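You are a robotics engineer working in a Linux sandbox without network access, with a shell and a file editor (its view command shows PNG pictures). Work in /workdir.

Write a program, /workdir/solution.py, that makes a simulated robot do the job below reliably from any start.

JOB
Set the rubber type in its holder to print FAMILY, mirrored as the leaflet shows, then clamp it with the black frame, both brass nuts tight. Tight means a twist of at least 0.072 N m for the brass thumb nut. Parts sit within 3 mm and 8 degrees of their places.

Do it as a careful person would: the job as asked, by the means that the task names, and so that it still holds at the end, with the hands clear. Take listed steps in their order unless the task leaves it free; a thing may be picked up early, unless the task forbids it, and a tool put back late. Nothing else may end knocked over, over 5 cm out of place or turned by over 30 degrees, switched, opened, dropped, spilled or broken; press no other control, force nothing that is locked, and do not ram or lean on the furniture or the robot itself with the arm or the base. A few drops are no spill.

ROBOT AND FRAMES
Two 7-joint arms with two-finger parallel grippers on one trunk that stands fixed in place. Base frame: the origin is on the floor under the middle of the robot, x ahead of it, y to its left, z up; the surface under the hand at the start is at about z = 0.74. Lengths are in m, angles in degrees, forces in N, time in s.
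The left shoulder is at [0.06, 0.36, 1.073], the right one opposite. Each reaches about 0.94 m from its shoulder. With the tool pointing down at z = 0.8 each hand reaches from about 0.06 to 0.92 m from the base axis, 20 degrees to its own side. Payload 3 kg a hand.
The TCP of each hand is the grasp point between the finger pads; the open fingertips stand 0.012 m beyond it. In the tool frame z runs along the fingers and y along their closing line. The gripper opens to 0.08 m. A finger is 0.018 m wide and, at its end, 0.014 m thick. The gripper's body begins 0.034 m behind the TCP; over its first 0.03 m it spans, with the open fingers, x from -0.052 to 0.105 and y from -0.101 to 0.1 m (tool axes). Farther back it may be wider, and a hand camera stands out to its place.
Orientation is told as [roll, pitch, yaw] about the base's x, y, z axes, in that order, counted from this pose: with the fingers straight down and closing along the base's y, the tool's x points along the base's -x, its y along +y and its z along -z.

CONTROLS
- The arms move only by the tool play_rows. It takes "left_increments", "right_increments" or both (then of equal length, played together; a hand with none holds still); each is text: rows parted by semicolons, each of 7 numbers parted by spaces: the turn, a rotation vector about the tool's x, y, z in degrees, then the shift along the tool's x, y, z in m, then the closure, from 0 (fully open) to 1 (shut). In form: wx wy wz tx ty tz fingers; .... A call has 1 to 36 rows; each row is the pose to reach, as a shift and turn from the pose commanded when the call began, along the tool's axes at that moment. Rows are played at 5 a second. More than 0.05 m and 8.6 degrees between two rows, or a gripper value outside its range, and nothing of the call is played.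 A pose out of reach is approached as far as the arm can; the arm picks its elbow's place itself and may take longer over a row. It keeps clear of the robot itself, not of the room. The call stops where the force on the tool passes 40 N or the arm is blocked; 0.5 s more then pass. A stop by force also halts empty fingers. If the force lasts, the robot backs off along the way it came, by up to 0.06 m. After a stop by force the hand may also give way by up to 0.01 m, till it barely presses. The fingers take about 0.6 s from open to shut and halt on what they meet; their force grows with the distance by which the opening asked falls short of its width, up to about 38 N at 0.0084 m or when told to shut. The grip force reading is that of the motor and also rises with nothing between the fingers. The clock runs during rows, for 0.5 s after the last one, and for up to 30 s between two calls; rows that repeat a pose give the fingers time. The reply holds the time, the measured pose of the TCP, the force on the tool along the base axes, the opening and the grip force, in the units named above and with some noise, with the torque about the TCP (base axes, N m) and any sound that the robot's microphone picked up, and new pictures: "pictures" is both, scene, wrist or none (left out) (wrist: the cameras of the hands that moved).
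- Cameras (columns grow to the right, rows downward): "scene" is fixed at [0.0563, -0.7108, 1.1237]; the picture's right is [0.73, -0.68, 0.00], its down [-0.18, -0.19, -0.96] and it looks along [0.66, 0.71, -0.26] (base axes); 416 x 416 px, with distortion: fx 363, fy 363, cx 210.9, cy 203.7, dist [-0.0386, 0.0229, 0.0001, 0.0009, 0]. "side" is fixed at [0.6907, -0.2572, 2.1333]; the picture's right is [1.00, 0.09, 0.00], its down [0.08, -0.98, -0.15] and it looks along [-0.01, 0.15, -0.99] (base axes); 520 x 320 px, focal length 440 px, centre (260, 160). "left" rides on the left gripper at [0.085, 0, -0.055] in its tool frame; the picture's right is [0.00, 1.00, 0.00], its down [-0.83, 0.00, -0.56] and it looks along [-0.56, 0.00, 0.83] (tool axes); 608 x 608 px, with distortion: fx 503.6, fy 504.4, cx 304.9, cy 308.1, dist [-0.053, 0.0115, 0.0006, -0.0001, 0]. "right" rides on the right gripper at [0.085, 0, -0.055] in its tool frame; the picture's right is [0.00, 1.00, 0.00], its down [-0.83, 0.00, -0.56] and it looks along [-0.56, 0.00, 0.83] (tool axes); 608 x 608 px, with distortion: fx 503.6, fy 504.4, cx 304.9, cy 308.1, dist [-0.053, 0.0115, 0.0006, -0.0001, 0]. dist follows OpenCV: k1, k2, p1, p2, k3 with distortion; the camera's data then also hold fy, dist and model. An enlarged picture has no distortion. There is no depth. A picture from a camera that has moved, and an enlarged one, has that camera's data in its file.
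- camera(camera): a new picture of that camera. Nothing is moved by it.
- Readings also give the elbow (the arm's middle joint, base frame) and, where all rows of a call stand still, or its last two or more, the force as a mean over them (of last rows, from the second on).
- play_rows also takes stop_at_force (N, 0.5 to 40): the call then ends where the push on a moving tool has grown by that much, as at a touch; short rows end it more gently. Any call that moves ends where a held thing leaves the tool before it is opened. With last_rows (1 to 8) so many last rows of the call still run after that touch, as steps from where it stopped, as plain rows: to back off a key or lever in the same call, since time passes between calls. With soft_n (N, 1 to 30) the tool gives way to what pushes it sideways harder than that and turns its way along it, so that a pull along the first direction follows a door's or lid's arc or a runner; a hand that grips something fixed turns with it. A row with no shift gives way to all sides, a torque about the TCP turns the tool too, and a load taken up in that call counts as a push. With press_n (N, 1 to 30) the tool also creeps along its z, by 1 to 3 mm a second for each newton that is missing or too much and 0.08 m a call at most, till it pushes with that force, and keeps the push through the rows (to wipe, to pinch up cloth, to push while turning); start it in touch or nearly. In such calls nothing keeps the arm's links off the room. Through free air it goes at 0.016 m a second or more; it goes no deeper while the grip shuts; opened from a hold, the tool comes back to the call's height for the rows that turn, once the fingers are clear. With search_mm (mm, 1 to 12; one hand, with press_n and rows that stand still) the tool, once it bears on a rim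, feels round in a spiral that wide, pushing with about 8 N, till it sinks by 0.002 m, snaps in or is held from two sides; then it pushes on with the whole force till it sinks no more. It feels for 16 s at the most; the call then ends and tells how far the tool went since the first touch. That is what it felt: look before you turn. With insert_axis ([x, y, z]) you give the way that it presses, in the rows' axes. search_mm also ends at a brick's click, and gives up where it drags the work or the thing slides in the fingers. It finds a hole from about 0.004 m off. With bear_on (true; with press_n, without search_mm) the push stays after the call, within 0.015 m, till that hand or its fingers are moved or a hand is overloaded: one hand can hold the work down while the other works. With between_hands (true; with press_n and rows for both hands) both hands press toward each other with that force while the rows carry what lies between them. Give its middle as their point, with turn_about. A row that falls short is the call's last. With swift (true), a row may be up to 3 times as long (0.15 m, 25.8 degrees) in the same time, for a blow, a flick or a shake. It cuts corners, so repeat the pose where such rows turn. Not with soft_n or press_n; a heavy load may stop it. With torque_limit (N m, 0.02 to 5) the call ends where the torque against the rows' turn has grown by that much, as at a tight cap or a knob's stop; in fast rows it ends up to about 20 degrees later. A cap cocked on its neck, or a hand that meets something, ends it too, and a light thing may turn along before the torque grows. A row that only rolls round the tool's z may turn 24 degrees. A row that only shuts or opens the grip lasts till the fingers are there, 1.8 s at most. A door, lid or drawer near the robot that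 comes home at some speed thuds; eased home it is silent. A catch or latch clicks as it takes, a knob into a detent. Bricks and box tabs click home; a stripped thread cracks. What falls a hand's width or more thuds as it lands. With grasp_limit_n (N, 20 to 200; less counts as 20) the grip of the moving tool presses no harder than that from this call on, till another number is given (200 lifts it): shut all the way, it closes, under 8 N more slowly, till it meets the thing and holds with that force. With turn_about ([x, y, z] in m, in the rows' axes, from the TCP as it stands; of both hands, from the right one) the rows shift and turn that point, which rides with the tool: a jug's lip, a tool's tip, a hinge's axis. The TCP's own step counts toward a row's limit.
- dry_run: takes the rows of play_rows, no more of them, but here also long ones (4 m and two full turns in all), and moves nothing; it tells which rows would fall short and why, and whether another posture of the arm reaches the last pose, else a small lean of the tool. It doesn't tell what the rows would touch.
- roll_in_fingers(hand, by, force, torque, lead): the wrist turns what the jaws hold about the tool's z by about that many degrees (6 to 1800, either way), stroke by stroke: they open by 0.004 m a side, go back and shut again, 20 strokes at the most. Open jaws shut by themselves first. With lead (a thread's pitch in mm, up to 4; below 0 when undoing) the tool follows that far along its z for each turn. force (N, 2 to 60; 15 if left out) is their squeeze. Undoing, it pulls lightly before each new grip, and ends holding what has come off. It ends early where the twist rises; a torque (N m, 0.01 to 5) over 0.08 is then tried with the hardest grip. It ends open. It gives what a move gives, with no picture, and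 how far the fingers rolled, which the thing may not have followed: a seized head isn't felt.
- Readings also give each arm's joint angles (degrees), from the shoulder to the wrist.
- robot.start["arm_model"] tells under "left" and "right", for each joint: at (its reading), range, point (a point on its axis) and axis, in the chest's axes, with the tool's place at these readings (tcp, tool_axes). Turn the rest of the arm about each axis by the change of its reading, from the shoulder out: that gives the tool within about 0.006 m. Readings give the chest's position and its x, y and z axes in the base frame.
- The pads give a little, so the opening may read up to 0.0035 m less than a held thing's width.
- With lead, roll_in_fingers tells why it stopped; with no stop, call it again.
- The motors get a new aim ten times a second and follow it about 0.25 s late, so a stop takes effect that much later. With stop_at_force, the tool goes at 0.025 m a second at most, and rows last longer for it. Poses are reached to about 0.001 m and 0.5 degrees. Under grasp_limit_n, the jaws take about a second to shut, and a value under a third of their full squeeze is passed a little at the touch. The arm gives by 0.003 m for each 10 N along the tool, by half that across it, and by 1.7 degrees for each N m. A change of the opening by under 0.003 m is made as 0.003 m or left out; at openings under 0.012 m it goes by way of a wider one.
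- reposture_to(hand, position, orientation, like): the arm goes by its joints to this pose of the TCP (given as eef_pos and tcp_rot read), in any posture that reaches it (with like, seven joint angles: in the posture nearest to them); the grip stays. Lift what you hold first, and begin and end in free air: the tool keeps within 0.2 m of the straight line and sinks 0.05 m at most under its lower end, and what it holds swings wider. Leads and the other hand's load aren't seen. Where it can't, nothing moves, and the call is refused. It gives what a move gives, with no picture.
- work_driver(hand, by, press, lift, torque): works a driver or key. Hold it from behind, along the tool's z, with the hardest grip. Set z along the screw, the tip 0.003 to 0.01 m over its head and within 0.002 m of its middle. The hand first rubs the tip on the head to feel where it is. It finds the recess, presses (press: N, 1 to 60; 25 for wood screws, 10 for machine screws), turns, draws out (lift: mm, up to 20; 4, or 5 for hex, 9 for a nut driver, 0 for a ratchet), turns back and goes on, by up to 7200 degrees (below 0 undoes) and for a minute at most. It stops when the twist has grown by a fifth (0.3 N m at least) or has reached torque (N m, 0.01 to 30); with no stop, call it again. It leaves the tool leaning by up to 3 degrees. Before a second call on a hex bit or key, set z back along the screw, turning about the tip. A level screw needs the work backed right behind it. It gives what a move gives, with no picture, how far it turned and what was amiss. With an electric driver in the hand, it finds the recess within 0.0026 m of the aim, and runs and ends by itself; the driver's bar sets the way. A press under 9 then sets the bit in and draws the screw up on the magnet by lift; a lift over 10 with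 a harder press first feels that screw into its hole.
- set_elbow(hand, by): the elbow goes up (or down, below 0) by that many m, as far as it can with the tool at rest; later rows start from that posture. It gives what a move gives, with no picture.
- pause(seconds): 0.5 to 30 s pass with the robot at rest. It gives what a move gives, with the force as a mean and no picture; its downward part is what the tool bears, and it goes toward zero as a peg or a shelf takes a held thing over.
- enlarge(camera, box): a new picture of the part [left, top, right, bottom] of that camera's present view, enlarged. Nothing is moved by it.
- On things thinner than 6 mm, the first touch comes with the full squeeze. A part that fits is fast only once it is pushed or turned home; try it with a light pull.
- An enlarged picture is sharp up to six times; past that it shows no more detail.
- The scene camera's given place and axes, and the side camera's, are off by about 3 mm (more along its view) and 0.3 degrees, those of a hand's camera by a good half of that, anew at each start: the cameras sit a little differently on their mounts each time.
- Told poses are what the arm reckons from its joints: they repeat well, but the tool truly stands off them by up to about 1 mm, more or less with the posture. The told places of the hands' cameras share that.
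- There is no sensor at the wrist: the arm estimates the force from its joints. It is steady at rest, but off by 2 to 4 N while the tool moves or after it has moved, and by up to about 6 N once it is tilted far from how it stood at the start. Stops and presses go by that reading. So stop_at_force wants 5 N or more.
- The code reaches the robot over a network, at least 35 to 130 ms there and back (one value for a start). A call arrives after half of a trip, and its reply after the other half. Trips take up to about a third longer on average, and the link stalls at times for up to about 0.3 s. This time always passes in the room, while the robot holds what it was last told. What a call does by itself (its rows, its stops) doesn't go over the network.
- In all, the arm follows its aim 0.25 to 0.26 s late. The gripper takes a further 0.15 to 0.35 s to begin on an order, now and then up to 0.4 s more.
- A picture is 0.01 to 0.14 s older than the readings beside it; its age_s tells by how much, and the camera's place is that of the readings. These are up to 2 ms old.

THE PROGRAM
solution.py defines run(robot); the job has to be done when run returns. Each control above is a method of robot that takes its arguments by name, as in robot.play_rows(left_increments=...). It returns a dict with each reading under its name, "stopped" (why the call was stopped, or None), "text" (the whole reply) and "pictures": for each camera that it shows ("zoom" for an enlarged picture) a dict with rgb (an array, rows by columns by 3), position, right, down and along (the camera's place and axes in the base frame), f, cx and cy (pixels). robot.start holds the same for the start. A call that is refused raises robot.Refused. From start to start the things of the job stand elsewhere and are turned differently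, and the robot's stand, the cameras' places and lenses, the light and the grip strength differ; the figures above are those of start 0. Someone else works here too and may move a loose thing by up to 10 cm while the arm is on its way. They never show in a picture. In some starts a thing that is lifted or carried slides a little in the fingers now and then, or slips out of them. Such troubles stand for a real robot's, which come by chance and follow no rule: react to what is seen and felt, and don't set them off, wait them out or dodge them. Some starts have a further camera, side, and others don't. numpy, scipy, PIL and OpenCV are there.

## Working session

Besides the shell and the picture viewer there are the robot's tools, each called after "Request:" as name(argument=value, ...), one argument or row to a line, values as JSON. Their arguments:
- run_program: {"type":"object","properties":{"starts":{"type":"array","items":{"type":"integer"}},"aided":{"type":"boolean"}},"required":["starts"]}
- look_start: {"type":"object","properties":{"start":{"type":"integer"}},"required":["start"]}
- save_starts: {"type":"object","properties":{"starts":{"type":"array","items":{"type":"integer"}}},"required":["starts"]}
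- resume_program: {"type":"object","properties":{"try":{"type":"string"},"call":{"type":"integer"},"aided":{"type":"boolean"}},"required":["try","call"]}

Start 0 reads:
t: 0.0
left_eef_pos: [0.5512, 0.2756, 1.0496]
left_tcp_rot: [0.0, 0.0, 0.0]
left_force: [0.0, 0.0, 0.0]
left_torque: [0.0, 0.0, 0.0]
left_opening: 0.08
left_gripper_force: 0.0
left_joint angles: [4.8, -7.0, 4.9, 130.0, 0.7, 57.0, 9.2]
left_elbow: [0.1019, 0.3489, 1.3972]
right_eef_pos: [0.6526, -0.1955, 0.9896]
right_tcp_rot: [0.0, 0.0, 0.0]
right_force: [0.0, 0.0, 0.0]
right_torque: [0.0, 0.0, 0.0]
right_opening: 0.08
right_gripper_force: 0.0
right_joint angles: [11.3, 16.1, 4.5, 109.6, -1.5, 54.3, 16.5]
right_elbow: [0.2221, -0.321, 1.3539]
chest position: [0.0001, -0.0001, 1.0729]
chest axes: [[1.0, 0.0004, 0.0], [-0.0004, 1.0, 0.0], [0.0, 0.0, 1.0]]
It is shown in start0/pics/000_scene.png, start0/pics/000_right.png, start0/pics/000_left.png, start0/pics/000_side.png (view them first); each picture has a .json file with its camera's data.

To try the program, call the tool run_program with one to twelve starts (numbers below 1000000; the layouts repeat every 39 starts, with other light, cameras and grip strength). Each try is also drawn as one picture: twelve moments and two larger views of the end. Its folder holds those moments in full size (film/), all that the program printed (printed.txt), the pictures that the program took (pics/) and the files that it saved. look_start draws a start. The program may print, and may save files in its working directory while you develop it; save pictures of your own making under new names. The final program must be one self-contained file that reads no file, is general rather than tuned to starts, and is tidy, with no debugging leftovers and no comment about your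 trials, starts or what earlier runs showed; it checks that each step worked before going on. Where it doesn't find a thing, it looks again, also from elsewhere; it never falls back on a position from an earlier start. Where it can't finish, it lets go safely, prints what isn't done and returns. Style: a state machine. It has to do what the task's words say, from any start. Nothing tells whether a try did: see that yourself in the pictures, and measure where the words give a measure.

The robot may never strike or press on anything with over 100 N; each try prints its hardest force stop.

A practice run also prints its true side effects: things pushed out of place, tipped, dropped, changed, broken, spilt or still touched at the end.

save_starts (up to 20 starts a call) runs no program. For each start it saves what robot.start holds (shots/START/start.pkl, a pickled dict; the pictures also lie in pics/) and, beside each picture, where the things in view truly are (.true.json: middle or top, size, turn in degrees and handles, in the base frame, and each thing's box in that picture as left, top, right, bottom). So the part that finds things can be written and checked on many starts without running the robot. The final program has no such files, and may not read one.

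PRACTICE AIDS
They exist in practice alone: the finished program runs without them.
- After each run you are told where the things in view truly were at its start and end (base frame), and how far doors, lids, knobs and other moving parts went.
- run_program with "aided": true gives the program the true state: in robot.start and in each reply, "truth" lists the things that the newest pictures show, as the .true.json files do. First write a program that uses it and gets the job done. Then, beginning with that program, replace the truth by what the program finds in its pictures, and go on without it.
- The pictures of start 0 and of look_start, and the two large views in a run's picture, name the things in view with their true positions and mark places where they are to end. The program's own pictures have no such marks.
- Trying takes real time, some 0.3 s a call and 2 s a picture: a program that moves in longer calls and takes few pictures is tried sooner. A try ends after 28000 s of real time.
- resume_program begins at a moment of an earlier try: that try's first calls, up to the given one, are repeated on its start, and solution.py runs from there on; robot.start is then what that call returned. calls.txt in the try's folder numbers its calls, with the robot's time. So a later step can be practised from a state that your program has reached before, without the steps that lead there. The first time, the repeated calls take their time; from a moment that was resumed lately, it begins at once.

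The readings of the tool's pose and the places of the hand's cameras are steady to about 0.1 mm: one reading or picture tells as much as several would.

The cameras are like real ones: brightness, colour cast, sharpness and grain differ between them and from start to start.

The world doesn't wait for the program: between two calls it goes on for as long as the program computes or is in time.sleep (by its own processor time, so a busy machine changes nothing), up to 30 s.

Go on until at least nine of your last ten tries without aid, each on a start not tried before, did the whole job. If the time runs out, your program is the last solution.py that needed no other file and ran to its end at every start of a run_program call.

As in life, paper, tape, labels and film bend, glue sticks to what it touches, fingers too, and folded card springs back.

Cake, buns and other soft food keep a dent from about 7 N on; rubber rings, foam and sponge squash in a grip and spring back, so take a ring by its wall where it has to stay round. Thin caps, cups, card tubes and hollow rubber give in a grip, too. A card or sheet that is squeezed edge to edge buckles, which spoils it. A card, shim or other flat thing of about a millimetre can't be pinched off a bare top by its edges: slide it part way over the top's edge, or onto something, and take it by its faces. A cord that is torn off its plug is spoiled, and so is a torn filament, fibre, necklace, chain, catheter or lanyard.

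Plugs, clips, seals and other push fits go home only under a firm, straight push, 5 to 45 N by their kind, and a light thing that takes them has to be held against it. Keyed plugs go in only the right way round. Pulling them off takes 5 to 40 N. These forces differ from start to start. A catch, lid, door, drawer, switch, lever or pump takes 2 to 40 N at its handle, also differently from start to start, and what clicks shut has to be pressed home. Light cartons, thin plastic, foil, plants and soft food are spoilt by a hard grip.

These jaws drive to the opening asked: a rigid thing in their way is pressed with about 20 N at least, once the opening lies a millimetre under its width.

```bash
cd /workdir; ls -laR . | head -50; cat start0/pics/*.json; nproc; free -g; python3 -c "import cv2, scipy, numpy; print(cv2.__version__, scipy.__version__, numpy.__version__)"
```

```text
.:
total 16
drwxr-xr-x  4 agent agent 4096 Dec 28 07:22 .
drwxr-xr-x 22 root  root  4096 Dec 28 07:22 ..
drwxr-xr-x  2 agent agent 4096 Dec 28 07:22 pics
drwxr-xr-x  3 agent agent 4096 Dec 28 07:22 start0

./pics:
total 8
drwxr-xr-x 2 agent agent 4096 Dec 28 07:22 .
drwxr-xr-x 4 agent agent 4096 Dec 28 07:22 ..

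./start0:
total 12
drwxr-xr-x 3 agent agent 4096 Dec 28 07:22 .
drwxr-xr-x 4 agent agent 4096 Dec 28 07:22 ..
drwxr-xr-x 2 agent agent 4096 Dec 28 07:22 pics

./start0/pics:
total 1280
drwxr-xr-x 2 agent agent   4096 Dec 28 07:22 .
drwxr-xr-x 3 agent agent   4096 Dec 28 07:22 ..
-rw-r--r-- 1 agent agent    271 Jan  1  1970 000_left.json
-rw-r--r-- 1 agent agent 405514 Jan  1  1970 000_left.png
-rw-r--r-- 1 agent agent    273 Jan  1  1970 000_right.json
-rw-r--r-- 1 agent agent 375441 Jan  1  1970 000_right.png
-rw-r--r-- 1 agent agent    276 Jan  1  1970 000_scene.json
-rw-r--r-- 1 agent agent 241701 Jan  1  1970 000_scene.png
-rw-r--r-- 1 agent agent    197 Jan  1  1970 000_side.json
-rw-r--r-- 1 agent agent 253412 Jan  1  1970 000_side.png
{"position": [0.4673, 0.2752, 1.1038], "right": [0.0009, 1.0, 0.0009], "down": [0.8271, -0.0012, 0.562], "along": [0.562, 0.0002, -0.8271], "f": 503.6, "cx": 304.9, "cy": 308.1, "fy": 504.4, "dist": [-0.053, 0.0115, 0.0006, -0.0001, 0], "model": "radial", "age_s": 0.115}{"position": [0.5669, -0.1939, 1.0448], "right": [0.0004, 1.0, 0.001], "down": [0.8269, -0.0008, 0.5624], "along": [0.5624, 0.0006, -0.8269], "f": 503.6, "cx": 304.9, "cy": 308.1, "fy": 504.4, "dist": [-0.053, 0.0115, 0.0006, -0.0001, 0], "model": "radial", "age_s": 0.122}{"position": [0.0563, -0.7108, 1.1237], "right": [0.7314, -0.682, 0.0], "down": [-0.1804, -0.1935, -0.9644], "along": [0.6577, 0.7053, -0.2645], "f": 363.0, "cx": 210.9, "cy": 203.7, "fy": 363.0, "dist": [-0.0386, 0.0229, 0.0001, 0.0009, 0], "model": "radial", "age_s": 0.125}{"position": [0.6907, -0.2572, 2.1333], "right": [0.9964, 0.0851, 0.0], "down": [0.0841, -0.9846, -0.1534], "along": [-0.013, 0.1528, -0.9882], "f": 439.6, "cx": 260.0, "cy": 160.0, "age_s": 0.113}2
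               total        used        free      shared  buff/cache   available
Mem:               3           0           3           0           0           3
Swap:              0           0           0
4.12.0 1.16.1 2.3.5
```

View /workdir/start0/pics/000_scene.png

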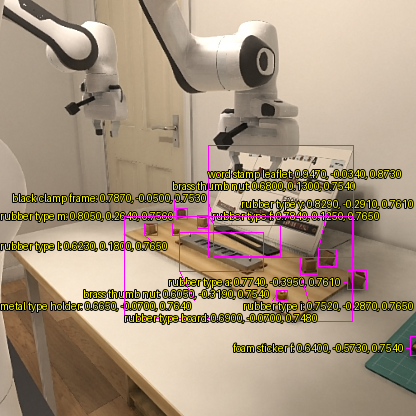

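View /workdir/start0/pics/000_right.png

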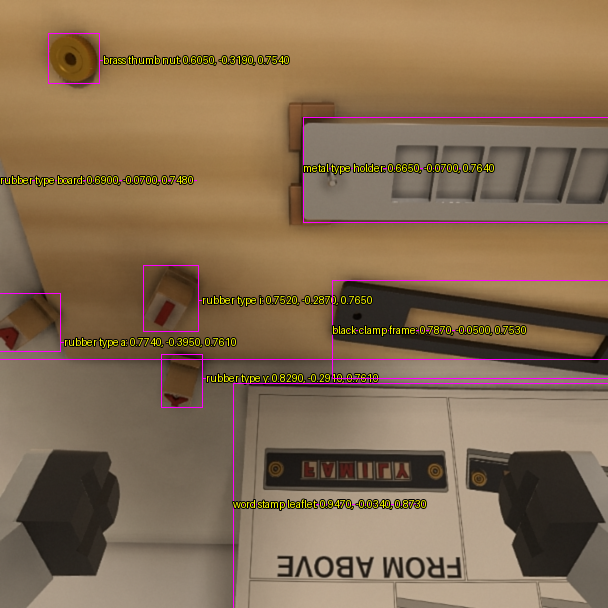

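View /workdir/start0/pics/000_left.png

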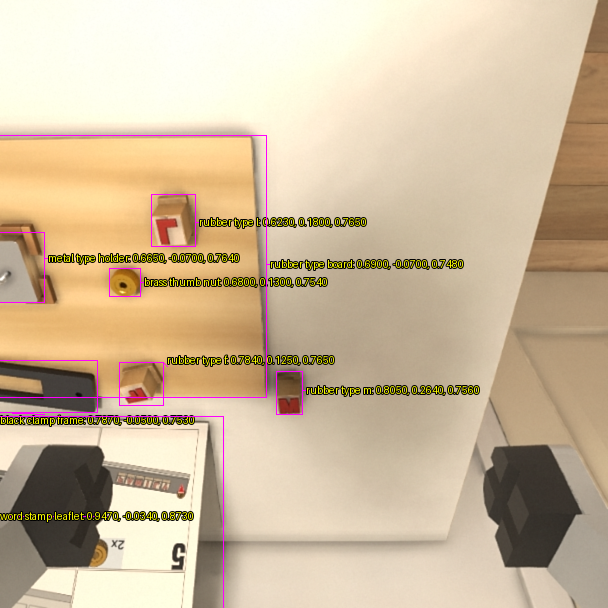

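View /workdir/start0/pics/000_side.png

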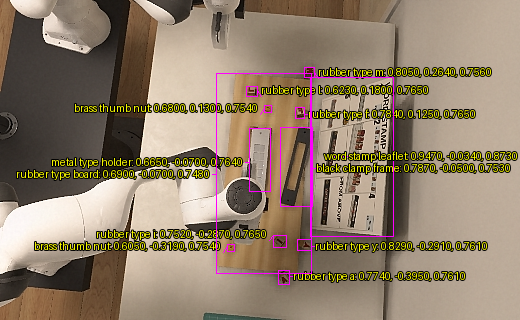

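Request:
save_starts(
  starts=[0,1,2,3,4,5,6,7,8,9,10,11,12,13,14,15,16,17,18,19],
)

```text
shots/0: start.pkl, pics/000_scene.true.json, pics/000_right.true.json, pics/000_left.true.json, pics/000_side.true.json
shots/1: start.pkl, pics/000_scene.true.json, pics/000_right.true.json, pics/000_left.true.json, pics/000_side.true.json
shots/2: start.pkl, pics/000_scene.true.json, pics/000_right.true.json, pics/000_left.true.json, pics/000_side.true.json
shots/3: start.pkl, pics/000_scene.true.json, pics/000_right.true.json, pics/000_left.true.json, pics/000_side.true.json
shots/4: start.pkl, pics/000_scene.true.json, pics/000_right.true.json, pics/000_left.true.json, pics/000_side.true.json
shots/5: start.pkl, pics/000_scene.true.json, pics/000_right.true.json, pics/000_left.true.json, pics/000_side.true.json
shots/6: start.pkl, pics/000_scene.true.json, pics/000_right.true.json, pics/000_left.true.json, pics/000_side.true.json
shots/7: start.pkl, pics/000_scene.true.json, pics/000_right.true.json, pics/000_left.true.json, pics/000_side.true.json
shots/8: start.pkl, pics/000_scene.true.json, pics/000_right.true.json, pics/000_left.true.json, pics/000_side.true.json
shots/9: start.pkl, pics/000_scene.true.json, pics/000_right.true.json, pics/000_left.true.json, pics/000_side.true.json
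shots/10: start.pkl, pics/000_scene.true.json, pics/000_right.true.json, pics/000_left.true.json, pics/000_side.true.json
shots/11: start.pkl, pics/000_scene.true.json, pics/000_right.true.json, pics/000_left.true.json, pics/000_side.true.json
shots/12: start.pkl, pics/000_scene.true.json, pics/000_right.true.json, pics/000_left.true.json, pics/000_side.true.json
shots/13: start.pkl, pics/000_scene.true.json, pics/000_right.true.json, pics/000_left.true.json, pics/000_side.true.json
shots/14: start.pkl, pics/000_scene.true.json, pics/000_right.true.json, pics/000_left.true.json, pics/000_side.true.json
shots/15: start.pkl, pics/000_scene.true.json, pics/000_right.true.json, pics/000_left.true.json, pics/000_side.true.json
shots/16: start.pkl, pics/000_scene.true.json, pics/000_right.true.json, pics/000_left.true.json, pics/000_side.true.json
shots/17: start.pkl, pics/000_scene.true.json, pics/000_right.true.json, pics/000_left.true.json, pics/000_side.true.json
shots/18: start.pkl, pics/000_scene.true.json, pics/000_right.true.json, pics/000_left.true.json, pics/000_side.true.json
shots/19: start.pkl, pics/000_scene.true.json, pics/000_right.true.json, pics/000_left.true.json, pics/000_side.true.json
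```

Request:
save_starts(
  starts=[20,21,22,23,24,25,26,27,28,29,30,31,32,33,34,35,36,37,38],
)

```text
shots/20: start.pkl, pics/000_scene.true.json, pics/000_right.true.json, pics/000_left.true.json, pics/000_side.true.json
shots/21: start.pkl, pics/000_scene.true.json, pics/000_right.true.json, pics/000_left.true.json, pics/000_side.true.json
shots/22: start.pkl, pics/000_scene.true.json, pics/000_right.true.json, pics/000_left.true.json, pics/000_side.true.json
shots/23: start.pkl, pics/000_scene.true.json, pics/000_right.true.json, pics/000_left.true.json, pics/000_side.true.json
shots/24: start.pkl, pics/000_scene.true.json, pics/000_right.true.json, pics/000_left.true.json, pics/000_side.true.json
shots/25: start.pkl, pics/000_scene.true.json, pics/000_right.true.json, pics/000_left.true.json, pics/000_side.true.json
shots/26: start.pkl, pics/000_scene.true.json, pics/000_right.true.json, pics/000_left.true.json, pics/000_side.true.json
shots/27: start.pkl, pics/000_scene.true.json, pics/000_right.true.json, pics/000_left.true.json, pics/000_side.true.json
shots/28: start.pkl, pics/000_scene.true.json, pics/000_right.true.json, pics/000_left.true.json, pics/000_side.true.json
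shots/29: start.pkl, pics/000_scene.true.json, pics/000_right.true.json, pics/000_left.true.json, pics/000_side.true.json
shots/30: start.pkl, pics/000_scene.true.json, pics/000_right.true.json, pics/000_left.true.json, pics/000_side.true.json
shots/31: start.pkl, pics/000_scene.true.json, pics/000_right.true.json, pics/000_left.true.json, pics/000_side.true.json
shots/32: start.pkl, pics/000_scene.true.json, pics/000_right.true.json, pics/000_left.true.json, pics/000_side.true.json
shots/33: start.pkl, pics/000_scene.true.json, pics/000_right.true.json, pics/000_left.true.json, pics/000_side.true.json
shots/34: start.pkl, pics/000_scene.true.json, pics/000_right.true.json, pics/000_left.true.json, pics/000_side.true.json
shots/35: start.pkl, pics/000_scene.true.json, pics/000_right.true.json, pics/000_left.true.json, pics/000_side.true.json
shots/36: start.pkl, pics/000_scene.true.json, pics/000_right.true.json, pics/000_left.true.json, pics/000_side.true.json
shots/37: start.pkl, pics/000_scene.true.json, pics/000_right.true.json, pics/000_left.true.json, pics/000_side.true.json
shots/38: start.pkl, pics/000_scene.true.json, pics/000_right.true.json, pics/000_left.true.json, pics/000_side.true.json
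```

```bash
cd /workdir; ls -R shots/0; for f in shots/0/pics/*.true.json; do echo $f; cat $f; echo; done; python3 -c "
import pickle
s=pickle.load(open('shots/0/start.pkl','rb'))
for k,v in s.items():
    if k=='pictures':
        for c,p in v.items(): print(c,{a:(b if a!='rgb' else b.shape) for a,b in p.items()})
    else: print(k,repr(v))
"
```

```text
shots/0:
pics
start.pkl

shots/0/pics:
000_left.json
000_left.png
000_left.true.json
000_right.json
000_right.png
000_right.true.json
000_scene.json
000_scene.png
000_scene.true.json
000_side.json
000_side.png
000_side.true.json
shots/0/pics/000_left.true.json
{"time_s": 0.0, "things": [{"name": "rubber type f", "centre": [0.784, 0.125, 0.765], "size": [0.022, 0.032, 0.031], "yaw": 15.0, "tilt": 0, "foot_top_z": [0.749, 0.78], "box": [119, 362, 163, 405]}, {"name": "rubber type a", "centre": [0.774, -0.395, 0.761], "size": [0.022, 0.032, 0.031], "yaw": 35.0, "tilt": 18, "foot_top_z": [0.74, 0.781]}, {"name": "rubber type m", "centre": [0.805, 0.264, 0.756], "size": [0.022, 0.032, 0.031], "yaw": 94.0, "tilt": 0, "foot_top_z": [0.74, 0.771], "box": [276, 371, 302, 414]}, {"name": "rubber type i", "centre": [0.752, -0.287, 0.765], "size": [0.022, 0.032, 0.031], "yaw": 57.0, "tilt": 0, "foot_top_z": [0.749, 0.78]}, {"name": "rubber type l", "centre": [0.623, 0.18, 0.765], "size": [0.022, 0.032, 0.031], "yaw": -87.0, "tilt": 0, "foot_top_z": [0.749, 0.78], "box": [151, 194, 195, 246]}, {"name": "rubber type y", "centre": [0.829, -0.291, 0.761], "size": [0.022, 0.032, 0.031], "yaw": 72.0, "tilt": 26, "foot_top_z": [0.74, 0.782]}, {"name": "black clamp frame", "centre": [0.787, -0.05, 0.753], "size": [0.252, 0.046, 0.008], "yaw": -99.0, "tilt": 0, "foot_top_z": [0.749, 0.757], "box": [-9, 360, 97, 412]}, {"name": "brass thumb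 nut", "centre": [0.68, 0.13, 0.754], "size": [0.022, 0.022, 0.011], "yaw": -90.0, "tilt": 0, "foot_top_z": [0.749, 0.76], "box": [109, 268, 140, 296]}, {"name": "brass thumb nut", "centre": [0.605, -0.319, 0.754], "size": [0.022, 0.022, 0.011], "yaw": 3.0, "tilt": 0, "foot_top_z": [0.749, 0.76]}, {"name": "metal type holder", "centre": [0.665, -0.07, 0.764], "size": [0.256, 0.056, 0.031], "yaw": -90.0, "tilt": 0, "foot_top_z": [0.749, 0.78], "box": [-9, 232, 44, 302]}, {"name": "rubber type board", "centre": [0.69, -0.07, 0.748], "size": [0.62, 0.25, 0.016], "yaw": -90.0, "tilt": 0, "foot_top_z": [0.74, 0.756], "box": [-9, 135, 266, 397]}, {"name": "word stamp leaflet", "centre": [0.947, -0.034, 0.873], "size": [0.42, 0.193, 0.265], "yaw": -91.0, "tilt": 0, "foot_top_z": [0.74, 1.005], "box": [-8, 416, 223, 622]}, {"name": "foam sticker f", "centre": [0.64, -0.573, 0.754], "size": [0.029, 0.04, 0.007], "yaw": -90.0, "tilt": 0, "foot_top_z": [0.751, 0.758]}]}
shots/0/pics/000_right.true.json
{"time_s": 0.0, "things": [{"name": "rubber type f", "centre": [0.784, 0.125, 0.765], "size": [0.022, 0.032, 0.031], "yaw": 15.0, "tilt": 0, "foot_top_z": [0.749, 0.78]}, {"name": "rubber type a", "centre": [0.774, -0.395, 0.761], "size": [0.022, 0.032, 0.031], "yaw": 35.0, "tilt": 18, "foot_top_z": [0.74, 0.781], "box": [-7, 293, 60, 351]}, {"name": "rubber type m", "centre": [0.805, 0.264, 0.756], "size": [0.022, 0.032, 0.031], "yaw": 94.0, "tilt": 0, "foot_top_z": [0.74, 0.771]}, {"name": "rubber type i", "centre": [0.752, -0.287, 0.765], "size": [0.022, 0.032, 0.031], "yaw": 57.0, "tilt": 0, "foot_top_z": [0.749, 0.78], "box": [143, 265, 198, 331]}, {"name": "rubber type l", "centre": [0.623, 0.18, 0.765], "size": [0.022, 0.032, 0.031], "yaw": -87.0, "tilt": 0, "foot_top_z": [0.749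, 0.78]}, {"name": "rubber type y", "centre": [0.829, -0.291, 0.761], "size": [0.022, 0.032, 0.031], "yaw": 72.0, "tilt": 26, "foot_top_z": [0.74, 0.782], "box": [161, 354, 202, 407]}, {"name": "black clamp frame", "centre": [0.787, -0.05, 0.753], "size": [0.252, 0.046, 0.008], "yaw": -99.0, "tilt": 0, "foot_top_z": [0.749, 0.757], "box": [332, 280, 619, 378]}, {"name": "brass thumb nut", "centre": [0.68, 0.13, 0.754], "size": [0.022, 0.022, 0.011], "yaw": -90.0, "tilt": 0, "foot_top_z": [0.749, 0.76]}, {"name": "brass thumb nut", "centre": [0.605, -0.319, 0.754], "size": [0.022, 0.022, 0.011], "yaw": 3.0, "tilt": 0, "foot_top_z": [0.749, 0.76], "box": [48, 33, 99, 83]}, {"name": "metal type holder", "centre": [0.665, -0.07, 0.764], "size": [0.256, 0.056, 0.031], "yaw": -90.0, "tilt": 0, "foot_top_z": [0.749, 0.78], "box": [303, 117, 618, 222]}, {"name": "rubber type board", "centre": [0.69, -0.07, 0.748], "size": [0.62, 0.25, 0.016], "yaw": -90.0, "tilt": 0, "foot_top_z": [0.74, 0.756], "box": [-9, -1, 618, 359]}, {"name": "word stamp leaflet", "centre": [0.947, -0.034, 0.873], "size": [0.42, 0.193, 0.265], "yaw": -91.0, "tilt": 0, "foot_top_z": [0.74, 1.005], "box": [233, 383, 618, 622]}, {"name": "foam sticker f", "centre": [0.64, -0.573, 0.754], "size": [0.029, 0.04, 0.007], "yaw": -90.0, "tilt": 0, "foot_top_z": [0.751, 0.758]}]}
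shots/0/pics/000_scene.true.json
{"time_s": 0.0, "things": [{"name": "rubber type f", "centre": [0.784, 0.125, 0.765], "size": [0.022, 0.032, 0.031], "yaw": 15.0, "tilt": 0, "foot_top_z": [0.749, 0.78], "box": [197, 215, 208, 228]}, {"name": "rubber type a", "centre": [0.774, -0.395, 0.761], "size": [0.022, 0.032, 0.031], "yaw": 35.0, "tilt": 18, "foot_top_z": [0.74, 0.781], "box": [347, 270, 366, 289]}, {"name": "rubber type m", "centre": [0.805, 0.264, 0.756], "size": [0.022, 0.032, 0.031], "yaw": 94.0, "tilt": 0, "foot_top_z": [0.74, 0.771], "box": [176, 208, 187, 219]}, {"name": "rubber type i", "centre": [0.752, -0.287, 0.765], "size": [0.022, 0.032, 0.031], "yaw": 57.0, "tilt": 0, "foot_top_z": [0.749, 0.78], "box": [300, 257, 317, 274]}, {"name": "rubber type l", "centre": [0.623, 0.18, 0.765], "size": [0.022, 0.032, 0.031], "yaw": -87.0, "tilt": 0, "foot_top_z": [0.749, 0.78], "box": [144, 223, 157, 235]}, {"name": "rubber type y", "centre": [0.829, -0.291, 0.761], "size": [0.022, 0.032, 0.031], "yaw": 72.0, "tilt": 26, "foot_top_z": [0.74, 0.782], "box": [318, 249, 336, 266]}, {"name": "black clamp frame", "centre": [0.787, -0.05, 0.753], "size": [0.252, 0.046, 0.008], "yaw": -99.0, "tilt": 0, "foot_top_z": [0.749, 0.757], "box": [213, 225, 280, 256]}, {"name": "brass thumb nut", "centre": [0.68, 0.13, 0.754], "size": [0.022, 0.022, 0.011], "yaw": -90.0, "tilt": 0, "foot_top_z": [0.749, 0.76], "box": [172, 229, 179, 235]}, {"name": "brass thumb nut", "centre": [0.605, -0.319, 0.754], "size": [0.022, 0.022, 0.011], "yaw": 3.0, "tilt": 0, "foot_top_z": [0.749, 0.76], "box": [276, 290, 287, 300]}, {"name": "metal type holder", "centre": [0.665, -0.07, 0.764], "size": [0.256, 0.056, 0.031], "yaw": -90.0, "tilt": 0, "foot_top_z": [0.749, 0.78], "box": [179, 232, 263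, 271]}, {"name": "rubber type board", "centre": [0.69, -0.07, 0.748], "size": [0.62, 0.25, 0.016], "yaw": -90.0, "tilt": 0, "foot_top_z": [0.74, 0.756], "box": [124, 216, 352, 321]}, {"name": "word stamp leaflet", "centre": [0.947, -0.034, 0.873], "size": [0.42, 0.193, 0.265], "yaw": -91.0, "tilt": 0, "foot_top_z": [0.74, 1.005], "box": [208, 145, 353, 257]}, {"name": "foam sticker f", "centre": [0.64, -0.573, 0.754], "size": [0.029, 0.04, 0.007], "yaw": -90.0, "tilt": 0, "foot_top_z": [0.751, 0.758], "box": [410, 336, 425, 355]}]}
shots/0/pics/000_side.true.json
{"time_s": 0.0, "things": [{"name": "rubber type f", "centre": [0.784, 0.125, 0.765], "size": [0.022, 0.032, 0.031], "yaw": 15.0, "tilt": 0, "foot_top_z": [0.749, 0.78], "box": [295, 107, 304, 118]}, {"name": "rubber type a", "centre": [0.774, -0.395, 0.761], "size": [0.022, 0.032, 0.031], "yaw": 35.0, "tilt": 18, "foot_top_z": [0.74, 0.781], "box": [278, 270, 289, 284]}, {"name": "rubber type m", "centre": [0.805, 0.264, 0.756], "size": [0.022, 0.032, 0.031], "yaw": 94.0, "tilt": 0, "foot_top_z": [0.74, 0.771], "box": [304, 67, 314, 77]}, {"name": "rubber type i", "centre": [0.752, -0.287, 0.765], "size": [0.022, 0.032, 0.031], "yaw": 57.0, "tilt": 0, "foot_top_z": [0.749, 0.78], "box": [273, 235, 286, 247]}, {"name": "rubber type l", "centre": [0.623, 0.18, 0.765], "size": [0.022, 0.032, 0.031], "yaw": -87.0, "tilt": 0, "foot_top_z": [0.749, 0.78], "box": [246, 86, 257, 96]}, {"name": "rubber type y", "centre": [0.829, -0.291, 0.761], "size": [0.022, 0.032, 0.031], "yaw": 72.0, "tilt": 26, "foot_top_z": [0.74, 0.782], "box": [297, 239, 311, 250]}, {"name": "black clamp frame", "centre": [0.787, -0.05, 0.753], "size": [0.252, 0.046, 0.008], "yaw": -99.0, "tilt": 0, "foot_top_z": [0.749, 0.757], "box": [280, 127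, 312, 206]}, {"name": "brass thumb nut", "centre": [0.68, 0.13, 0.754], "size": [0.022, 0.022, 0.011], "yaw": -90.0, "tilt": 0, "foot_top_z": [0.749, 0.76], "box": [264, 105, 271, 112]}, {"name": "brass thumb nut", "centre": [0.605, -0.319, 0.754], "size": [0.022, 0.022, 0.011], "yaw": 3.0, "tilt": 0, "foot_top_z": [0.749, 0.76], "box": [227, 244, 234, 251]}, {"name": "metal type holder", "centre": [0.665, -0.07, 0.764], "size": [0.256, 0.056, 0.031], "yaw": -90.0, "tilt": 0, "foot_top_z": [0.749, 0.78], "box": [249, 128, 270, 191]}, {"name": "rubber type board", "centre": [0.69, -0.07, 0.748], "size": [0.62, 0.25, 0.016], "yaw": -90.0, "tilt": 0, "foot_top_z": [0.74, 0.756], "box": [216, 73, 311, 273]}, {"name": "word stamp leaflet", "centre": [0.947, -0.034, 0.873], "size": [0.42, 0.193, 0.265], "yaw": -91.0, "tilt": 0, "foot_top_z": [0.74, 1.005], "box": [310, 77, 393, 236]}, {"name": "foam sticker f", "centre": [0.64, -0.573, 0.754], "size": [0.029, 0.04, 0.007], "yaw": -90.0, "tilt": 0, "foot_top_z": [0.751, 0.758]}]}
stopped None
text 't: 0.0\nleft_eef_pos: [0.5512, 0.2756, 1.0496]\nleft_tcp_rot: [0.0, 0.0, 0.0]\nleft_force: [0.0, 0.0, 0.0]\nleft_torque: [0.0, 0.0, 0.0]\nleft_opening: 0.08\nleft_gripper_force: 0.0\nleft_joint angles: [4.8, -7.0, 4.9, 130.0, 0.7, 57.0, 9.2]\nleft_elbow: [0.1019, 0.3489, 1.3972]\nright_eef_pos: [0.6526, -0.1955, 0.9896]\nright_tcp_rot: [0.0, 0.0, 0.0]\nright_force: [0.0, 0.0, 0.0]\nright_torque: [0.0, 0.0, 0.0]\nright_opening: 0.08\nright_gripper_force: 0.0\nright_joint angles: [11.3, 16.1, 4.5, 109.6, -1.5, 54.3, 16.5]\nright_elbow: [0.2221, -0.321, 1.3539]\nchest position: [0.0001, -0.0001, 1.0729]\nchest axes: [[1.0, 0.0004, 0.0], [-0.0004, 1.0, 0.0], [0.0, 0.0, 1.0]]'
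t 0.0
left_eef_pos [0.5512, 0.2756, 1.0496]
left_tcp_rot [0.0, 0.0, 0.0]
left_force [0.0, 0.0, 0.0]
left_torque [0.0, 0.0, 0.0]
left_opening 0.08
left_gripper_force 0.0
left_joint angles [4.8, -7.0, 4.9, 130.0, 0.7, 57.0, 9.2]
left_elbow [0.1019, 0.3489, 1.3972]
right_eef_pos [0.6526, -0.1955, 0.9896]
right_tcp_rot [0.0, 0.0, 0.0]
right_force [0.0, 0.0, 0.0]
right_torque [0.0, 0.0, 0.0]
right_opening 0.08
right_gripper_force 0.0
right_joint angles [11.3, 16.1, 4.5, 109.6, -1.5, 54.3, 16.5]
right_elbow [0.2221, -0.321, 1.3539]
chest position [0.0001, -0.0001, 1.0729]
chest axes [[1.0, 0.0004, 0.0], [-0.0004, 1.0, 0.0], [0.0, 0.0, 1.0]]
scene {'position': array([ 0.0563, -0.7108,  1.1237]), 'right': array([ 0.7314, -0.682 ,  0.    ]), 'down': array([-0.1804, -0.1935, -0.9644]), 'along': array([ 0.6577,  0.7053, -0.2645]), 'f': 363.0, 'cx': 210.9, 'cy': 203.7, 'fy': 363.0, 'dist': array([-0.0386,  0.0229,  0.0001,  0.0009,  0.    ]), 'model': 'radial', 'age_s': 0.125, 'rgb': (416, 416, 3)}
right {'position': array([ 0.5669, -0.1939,  1.0448]), 'right': array([4.e-04, 1.e+00, 1.e-03]), 'down': array([ 8.269e-01, -8.000e-04,  5.624e-01]), 'along': array([ 5.624e-01,  6.000e-04, -8.269e-01]), 'f': 503.6, 'cx': 304.9, 'cy': 308.1, 'fy': 504.4, 'dist': array([-0.053 ,  0.0115,  0.0006, -0.0001,  0.    ]), 'model': 'radial', 'age_s': 0.122, 'rgb': (608, 608, 3)}
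left {'position': array([0.4673, 0.2752, 1.1038]), 'right': array([9.e-04, 1.e+00, 9.e-04]), 'down': array([ 0.8271, -0.0012,  0.562 ]), 'along': array([ 5.620e-01,  2.000e-04, -8.271e-01]), 'f': 503.6, 'cx': 304.9, 'cy': 308.1, 'fy': 504.4, 'dist': array([-0.053 ,  0.0115,  0.0006, -0.0001,  0.    ]), 'model': 'radial', 'age_s': 0.115, 'rgb': (608, 608, 3)}
side {'position': array([ 0.6907, -0.2572,  2.1333]), 'right': array([0.9964, 0.0851, 0.    ]), 'down': array([ 0.0841, -0.9846, -0.1534]), 'along': array([-0.013 ,  0.1528, -0.9882]), 'f': 439.6, 'cx': 260.0, 'cy': 160.0, 'age_s': 0.113, 'rgb': (320, 520, 3)}
arm_model {'left': {'at': [4.76, -6.98, 4.91, 129.96, 0.7, 56.98, 9.22], 'range': [[-164.0, 164.0], [-99.0, 99.0], [-164.0, 164.0], [6.0, 174.0], [-164.0, 164.0], [-33.0, 179.0], [-209.0, 119.0]], 'point': [[0.06, 0.36, 0.0], [0.06, 0.36, 0.0], [0.0217, 0.3632, 0.3137], [0.1024, 0.3494, 0.3236], [0.4645, 0.2895, 0.1837], [0.4645, 0.2895, 0.1837], [0.5514, 0.2753, 0.0767]], 'axis': [[0.0, 0.0, -1.0], [0.0829, 0.9966, 0.0], [0.1211, -0.0101, -0.9926], [0.1672, 0.9859, 0.0104], [-0.8277, 0.1347, 0.5447], [0.1607, 0.987, 0.0001], [-0.0002, -0.0001, 1.0]], 'slides': [False, False, False, False, False, False, False], 'tcp': [0.5514, 0.2753, -0.0233], 'tool_axes': [[-1.0, 0.0004, -0.0002], [0.0004, 1.0, 0.0001], [0.0002, 0.0001, -1.0]]}, 'right': {'at': [11.33, 16.14, 4.48, 109.63, -1.53, 54.27, 16.51], 'range': [[-164.0, 164.0], [-99.0, 99.0], [-164.0, 164.0], [6.0, 174.0], [-164.0, 164.0], [-33.0, 179.0], [-209.0, 119.0]], 'point': [[0.06, -0.36, 0.0], [0.06, -0.36, 0.0], [0.1461, -0.3428, 0.3035], [0.2223, -0.3209, 0.2807], [0.568, -0.2207, 0.1235], [0.568, -0.2207, 0.1235], [0.6524, -0.1956, 0.0166]], 'axis': [[0.0, 0.0, 1.0], [-0.1964, 0.9805, 0.0], [0.2725, 0.0546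, 0.9606], [-0.2693, 0.9628, 0.0217], [0.7785, 0.2309, -0.5836], [-0.2843, 0.9587, 0.0], [0.0004, 0.0002, -1.0]], 'slides': [False, False, False, False, False, False, False], 'tcp': [0.6525, -0.1956, -0.0834], 'tool_axes': [[-1.0, -0.0002, -0.0004], [-0.0002, 1.0, 0.0002], [0.0004, 0.0002, -1.0]]}}
```

```bash
cd /workdir; cat > tab.py <<'E'
import json,pickle,glob
for i in range(39):
    s=pickle.load(open(f'shots/{i}/start.pkl','rb'))
    t=json.load(open(f'shots/{i}/pics/000_scene.true.json'))['things']
    print('==',i,s['left_eef_pos'],s['right_eef_pos'],s['left_tcp_rot'],s['right_tcp_rot'],list(s['pictures']),s['chest position'])
    for x in t:
        print('   ',x['name'],x['centre'],x['size'],x['yaw'],x['tilt'],x['foot_top_z'])
E
python3 tab.py > tab.txt; head -120 tab.txt
```

```text
== 0 [0.5512, 0.2756, 1.0496] [0.6526, -0.1955, 0.9896] [0.0, 0.0, 0.0] [0.0, 0.0, 0.0] ['scene', 'right', 'left', 'side'] [0.0001, -0.0001, 1.0729]
    rubber type f [0.784, 0.125, 0.765] [0.022, 0.032, 0.031] 15.0 0 [0.749, 0.78]
    rubber type a [0.774, -0.395, 0.761] [0.022, 0.032, 0.031] 35.0 18 [0.74, 0.781]
    rubber type m [0.805, 0.264, 0.756] [0.022, 0.032, 0.031] 94.0 0 [0.74, 0.771]
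    rubber type i [0.752, -0.287, 0.765] [0.022, 0.032, 0.031] 57.0 0 [0.749, 0.78]
    rubber type l [0.623, 0.18, 0.765] [0.022, 0.032, 0.031] -87.0 0 [0.749, 0.78]
    rubber type y [0.829, -0.291, 0.761] [0.022, 0.032, 0.031] 72.0 26 [0.74, 0.782]
    black clamp frame [0.787, -0.05, 0.753] [0.252, 0.046, 0.008] -99.0 0 [0.749, 0.757]
    brass thumb nut [0.68, 0.13, 0.754] [0.022, 0.022, 0.011] -90.0 0 [0.749, 0.76]
    brass thumb nut [0.605, -0.319, 0.754] [0.022, 0.022, 0.011] 3.0 0 [0.749, 0.76]
    metal type holder [0.665, -0.07, 0.764] [0.256, 0.056, 0.031] -90.0 0 [0.749, 0.78]
    rubber type board [0.69, -0.07, 0.748] [0.62, 0.25, 0.016] -90.0 0 [0.74, 0.756]
    word stamp leaflet [0.947, -0.034, 0.873] [0.42, 0.193, 0.265] -91.0 0 [0.74, 1.005]
    foam sticker f [0.64, -0.573, 0.754] [0.029, 0.04, 0.007] -90.0 0 [0.751, 0.758]
== 1 [0.52, 0.3316, 1.0595] [0.5545, -0.1119, 1.0661] [0.0, 0.0, 0.1] [0.0, 0.0, 0.1] ['scene', 'right', 'left', 'side'] [0.0001, 0.0, 1.0729]
    rubber type f [0.757, 0.251, 0.765] [0.022, 0.032, 0.031] 174.0 0 [0.749, 0.78]
    rubber type a [0.584, -0.233, 0.765] [0.022, 0.032, 0.031] 70.0 0 [0.749, 0.78]
    rubber type m [0.533, 0.234, 0.765] [0.022, 0.032, 0.031] -3.0 0 [0.749, 0.78]
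    rubber type i [0.798, 0.12, 0.751] [0.022, 0.032, 0.031] -18.0 90 [0.74, 0.762]
    rubber type l [0.584, 0.26, 0.765] [0.022, 0.032, 0.031] -135.0 0 [0.749, 0.78]
    rubber type y [0.801, 0.081, 0.751] [0.022, 0.032, 0.031] -3.0 90 [0.74, 0.762]
    black clamp frame [0.72, 0.03, 0.753] [0.252, 0.046, 0.008] -90.0 0 [0.749, 0.757]
    brass thumb nut [0.792, 0.18, 0.745] [0.022, 0.022, 0.011] 20.0 0 [0.74, 0.751]
    brass thumb nut [0.679, -0.208, 0.754] [0.022, 0.022, 0.011] -155.0 0 [0.749, 0.76]
    metal type holder [0.615, 0.03, 0.764] [0.256, 0.056, 0.031] -90.0 0 [0.749, 0.78]
    rubber type board [0.64, 0.03, 0.748] [0.62, 0.25, 0.016] -90.0 0 [0.74, 0.756]
== 2 [0.4829, 0.3022, 1.0437] [0.6769, -0.1616, 0.9882] [0.0, 0.0, 0.0] [0.0, 0.0, 0.0] ['scene', 'right', 'left', 'side'] [-0.0001, -0.0001, 1.073]
    rubber type f [0.784, 0.164, 0.756] [0.022, 0.032, 0.031] -166.0 0 [0.74, 0.771]
    rubber type a [0.593, -0.236, 0.765] [0.022, 0.032, 0.031] -171.0 0 [0.749, 0.78]
    rubber type m [0.62, 0.317, 0.765] [0.022, 0.032, 0.031] -115.0 0 [0.749, 0.78]
    rubber type i [0.788, -0.135, 0.756] [0.022, 0.032, 0.031] 133.0 0 [0.74, 0.771]
    rubber type l [0.752, 0.358, 0.756] [0.022, 0.032, 0.031] 61.0 0 [0.74, 0.771]
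    rubber type y [0.697, -0.143, 0.765] [0.022, 0.032, 0.031] 41.0 0 [0.749, 0.78]
    black clamp frame [0.705, 0.146, 0.753] [0.252, 0.046, 0.008] 98.0 0 [0.749, 0.757]
    brass thumb nut [0.619, 0.205, 0.754] [0.022, 0.022, 0.011] 32.0 0 [0.749, 0.76]
    brass thumb nut [0.714, -0.227, 0.754] [0.022, 0.022, 0.011] 24.0 0 [0.749, 0.76]
    metal type holder [0.615, 0.03, 0.764] [0.256, 0.056, 0.031] -90.0 0 [0.749, 0.78]
    rubber type board [0.64, 0.03, 0.748] [0.62, 0.25, 0.016] -90.0 0 [0.74, 0.756]
    word stamp leaflet [0.917, 0.077, 0.873] [0.42, 0.193, 0.265] -90.0 0 [0.74, 1.005]
    foam sticker p [0.668, -0.473, 0.754] [0.031, 0.04, 0.007] -90.0 0 [0.751, 0.758]
    foam sticker r [0.746, -0.473, 0.754] [0.033, 0.04, 0.007] -90.0 0 [0.751, 0.758]
    foam sticker f [0.59, -0.473, 0.754] [0.029, 0.04, 0.007] -90.0 0 [0.751, 0.758]
    foam sticker c [0.668, -0.539, 0.754] [0.033, 0.04, 0.007] -90.0 0 [0.751, 0.758]
== 3 [0.5601, 0.1905, 1.0075] [0.5557, -0.2872, 0.9887] [0.0, 0.0, 0.1] [0.0, 0.0, 0.1] ['scene', 'right', 'left', 'side'] [-0.0002, 0.0001, 1.073]
    rubber type f [0.787, 0.107, 0.756] [0.022, 0.032, 0.031] 26.0 0 [0.74, 0.771]
    rubber type a [0.541, -0.282, 0.765] [0.022, 0.032, 0.031] -179.0 0 [0.749, 0.78]
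    rubber type m [0.697, 0.215, 0.751] [0.022, 0.032, 0.031] 85.0 90 [0.74, 0.762]
    rubber type i [0.787, -0.224, 0.751] [0.022, 0.032, 0.031] -144.0 90 [0.74, 0.762]
    rubber type l [0.598, 0.178, 0.765] [0.022, 0.032, 0.031] -96.0 0 [0.749, 0.78]
    rubber type y [0.705, -0.34, 0.765] [0.022, 0.032, 0.031] -111.0 0 [0.749, 0.78]
    black clamp frame [0.72, -0.12, 0.753] [0.252, 0.046, 0.008] -90.0 0 [0.749, 0.757]
    brass thumb nut [0.748, 0.031, 0.754] [0.022, 0.022, 0.011] -99.0 0 [0.749, 0.76]
    brass thumb nut [0.776, -0.395, 0.75] [0.022, 0.022, 0.011] 87.0 90 [0.736, 0.765]
    metal type holder [0.615, -0.12, 0.764] [0.256, 0.056, 0.031] -90.0 0 [0.749, 0.78]
    rubber type board [0.64, -0.12, 0.748] [0.62, 0.25, 0.016] -90.0 0 [0.74, 0.756]
    foam sticker f [0.59, -0.623, 0.754] [0.029, 0.04, 0.007] -90.0 0 [0.751, 0.758]
    word stamp leaflet [0.915, -0.12, 0.873] [0.42, 0.193, 0.265] -90.0 0 [0.74, 1.005]
    foam sticker p [0.668, -0.623, 0.754] [0.031, 0.04, 0.007] -90.0 0 [0.751, 0.758]
== 4 [0.5763, 0.2952, 1.0207] [0.5132, -0.1798, 1.0679] [0.0, 0.0, 0.0] [0.0, -0.1, 0.2] ['scene', 'right', 'left', 'side'] [-0.0001, 0.0, 1.073]
    rubber type f [0.733, 0.084, 0.765] [0.022, 0.032, 0.031] 46.0 0 [0.749, 0.78]
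    rubber type a [0.676, -0.364, 0.765] [0.022, 0.032, 0.031] 105.0 0 [0.749, 0.78]
    rubber type m [0.762, 0.22, 0.754] [0.022, 0.032, 0.031] 180.0 101 [0.735, 0.773]
    rubber type i [0.8, -0.338, 0.751] [0.022, 0.032, 0.031] -31.0 90 [0.74, 0.762]
    rubber type l [0.708, 0.186, 0.765] [0.022, 0.032, 0.031] -20.0 0 [0.749, 0.78]
    rubber type y [0.699, -0.278, 0.765] [0.022, 0.032, 0.031] -54.0 0 [0.749, 0.78]
    black clamp frame [0.72, -0.12, 0.753] [0.252, 0.046, 0.008] -90.0 0 [0.749, 0.757]
    brass thumb nut [0.786, -0.051, 0.745] [0.022, 0.022, 0.011] -150.0 0 [0.74, 0.751]
    brass thumb nut [0.531, -0.202, 0.754] [0.022, 0.022, 0.011] 51.0 0 [0.749, 0.76]
    metal type holder [0.615, -0.12, 0.764] [0.256, 0.056, 0.031] -90.0 0 [0.749, 0.78]
    rubber type board [0.64, -0.12, 0.748] [0.62, 0.25, 0.016] -90.0 0 [0.74, 0.756]
== 5 [0.5384, 0.3467, 1.0904] [0.507, -0.1466, 1.0594] [0.0, 0.0, 0.0] [0.0, 0.0, 0.0] ['scene', 'right', 'left', 'side'] [-0.0001, -0.0, 1.0729]
    rubber type f [0.683, 0.223, 0.765] [0.022, 0.032, 0.031] -54.0 0 [0.749, 0.78]
    rubber type a [0.638, -0.304, 0.751] [0.022, 0.032, 0.031] 132.0 90 [0.74, 0.762]
    rubber type m [0.594, 0.076, 0.765] [0.022, 0.032, 0.031] 142.0 0 [0.749, 0.78]
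    rubber type i [0.68, -0.168, 0.765] [0.022, 0.032, 0.031] -10.0 0 [0.749, 0.78]
    rubber type l [0.627, 0.359, 0.76] [0.022, 0.032, 0.031] 156.0 20 [0.74, 0.78]
    rubber type y [0.792, -0.192, 0.765] [0.022, 0.032, 0.031] -124.0 0 [0.749, 0.78]
    black clamp frame [0.77, 0.03, 0.753] [0.252, 0.046, 0.008] -90.0 0 [0.749, 0.757]
    brass thumb nut [0.84, 0.026, 0.745] [0.022, 0.022, 0.011] -85.0 0 [0.74, 0.751]
    brass thumb nut [0.629, -0.245, 0.754] [0.022, 0.022, 0.011] -79.0 0 [0.749, 0.76]
    metal type holder [0.665, 0.03, 0.764] [0.256, 0.056, 0.031] -90.0 0 [0.749, 0.78]
    rubber type board [0.69, 0.03, 0.748] [0.62, 0.25, 0.016] -90.0 0 [0.74, 0.756]
== 6 [0.5812, 0.3436, 1.0522] [0.5996, -0.1705, 1.0443] [0.0, 0.0, -0.1] [0.0, 0.0, 0.0] ['scene', 'right', 'left', 'side'] [0.0002, 0.0, 1.0731]
    rubber type f [0.797, 0.176, 0.765] [0.022, 0.032, 0.031] -3.0 0 [0.749, 0.78]
    rubber type a [0.631, -0.186, 0.765] [0.022, 0.032, 0.031] 53.0 0 [0.749, 0.78]
    rubber type m [0.611, 0.165, 0.765] [0.022, 0.032, 0.031] -30.0 0 [0.749, 0.78]
    rubber type i [0.693, -0.243, 0.765] [0.022, 0.032, 0.031] -165.0 0 [0.749, 0.78]
    rubber type l [0.783, 0.303, 0.761] [0.022, 0.032, 0.031] 149.0 20 [0.74, 0.782]
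    rubber type y [0.756, -0.179, 0.765] [0.022, 0.032, 0.031] -155.0 0 [0.749, 0.78]
    black clamp frame [0.77, -0.02, 0.753] [0.252, 0.046, 0.008] -90.0 0 [0.749, 0.757]
    brass thumb nut [0.84, -0.079, 0.745] [0.022, 0.022, 0.011] 16.0 0 [0.74, 0.751]
    brass thumb nut [0.599, -0.29, 0.754] [0.022, 0.022, 0.011] -122.0 0 [0.749, 0.76]
    metal type holder [0.665, -0.02, 0.764] [0.256, 0.056, 0.031] -90.0 0 [0.749, 0.78]
    rubber type board [0.69, -0.02, 0.748] [0.62, 0.25, 0.016] -90.0 0 [0.74, 0.756]
== 7 [0.5842, 0.3081, 1.0654] [0.5839, -0.1952, 1.0821] [0.0, 0.0, 0.0] [0.0, 0.0, 0.0] ['scene', 'right', 'left', 'side'] [0.0, 0.0001, 1.073]
    rubber type f [0.771, 0.237, 0.765] [0.022, 0.032, 0.031] -62.0 0 [0.749, 0.78]
    rubber type a [0.759, -0.267, 0.765] [0.022, 0.032, 0.031] -8.0 0 [0.749, 0.78]
    rubber type m [0.672, 0.332, 0.765] [0.022, 0.032, 0.031] 25.0 0 [0.749, 0.78]
    rubber type i [0.759, -0.1, 0.765] [0.022, 0.032, 0.031] -26.0 0 [0.749, 0.78]
    rubber type l [0.606, 0.279, 0.765] [0.022, 0.032, 0.031] -14.0 0 [0.749, 0.78]
    rubber type y [0.672, -0.196, 0.765] [0.022, 0.032, 0.031] -48.0 0 [0.749, 0.78]
    black clamp frame [0.785, 0.061, 0.753] [0.252, 0.046, 0.008] -104.0 0 [0.749, 0.757]
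    brass thumb nut [0.68, 0.23, 0.754] [0.022, 0.022, 0.011] -90.0 0 [0.749, 0.76]
    brass thumb nut [0.694, -0.266, 0.754] [0.022, 0.022, 0.011] 136.0 0 [0.749, 0.76]
    metal type holder [0.665, 0.03, 0.764] [0.256, 0.056, 0.031] -90.0 0 [0.749, 0.78]
    rubber type board [0.69, 0.03, 0.748] [0.62, 0.25, 0.016] -90.0 0 [0.74, 0.756]
    foam sticker p [0.718, -0.473, 0.754] [0.031, 0.04, 0.007] -90.0 0 [0.751, 0.758]
== 8 [0.4583, 0.2389, 1.0678] [0.5325, -0.245, 1.095] [0.0, 0.0, 0.0] [0.0, 0.0, 0.1] ['scene', 'right', 'left', 'side'] [-0.0001, -0.0, 1.073]
    rubber type f [0.786, 0.096, 0.756] [0.022, 0.032, 0.031] -82.0 0 [0.74, 0.771]
    rubber type a [0.593, -0.296, 0.765] [0.022, 0.032, 0.031] 174.0 0 [0.749, 0.78]
    rubber type m [0.596, 0.11, 0.765] [0.022, 0.032, 0.031] -125.0 0 [0.749, 0.78]
    rubber type i [0.753, -0.28, 0.765] [0.022, 0.032, 0.031] -47.0 0 [0.749, 0.78]
    rubber type l [0.597, 0.221, 0.765] [0.022, 0.032, 0.031] 1.0 0 [0.749, 0.78]
    rubber type y [0.781, -0.183, 0.76] [0.022, 0.032, 0.031] -123.0 17 [0.74, 0.781]
    black clamp frame [0.719, -0.042, 0.753] [0.252, 0.046, 0.008] 88.0 0 [0.749, 0.757]
    brass thumb nut [0.692, 0.113, 0.754] [0.022, 0.022, 0.011] -95.0 0 [0.749, 0.76]
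    brass thumb nut [0.532, -0.282, 0.754] [0.022, 0.022, 0.011] -29.0 0 [0.749, 0.76]
    metal type holder [0.615, -0.07, 0.764] [0.256, 0.056, 0.031] -90.0 0 [0.749, 0.78]
    rubber type board [0.64, -0.07, 0.748] [0.62, 0.25, 0.016] -90.0 0 [0.74, 0.756]
== 9 [0.491, 0.2497, 1.0557] [0.6542, -0.1941, 1.0588] [0.0, 0.1, 0.1] [0.0, 0.0, 0.0] ['scene', 'right', 'left', 'side'] [-0.0001, -0.0, 1.073]
```

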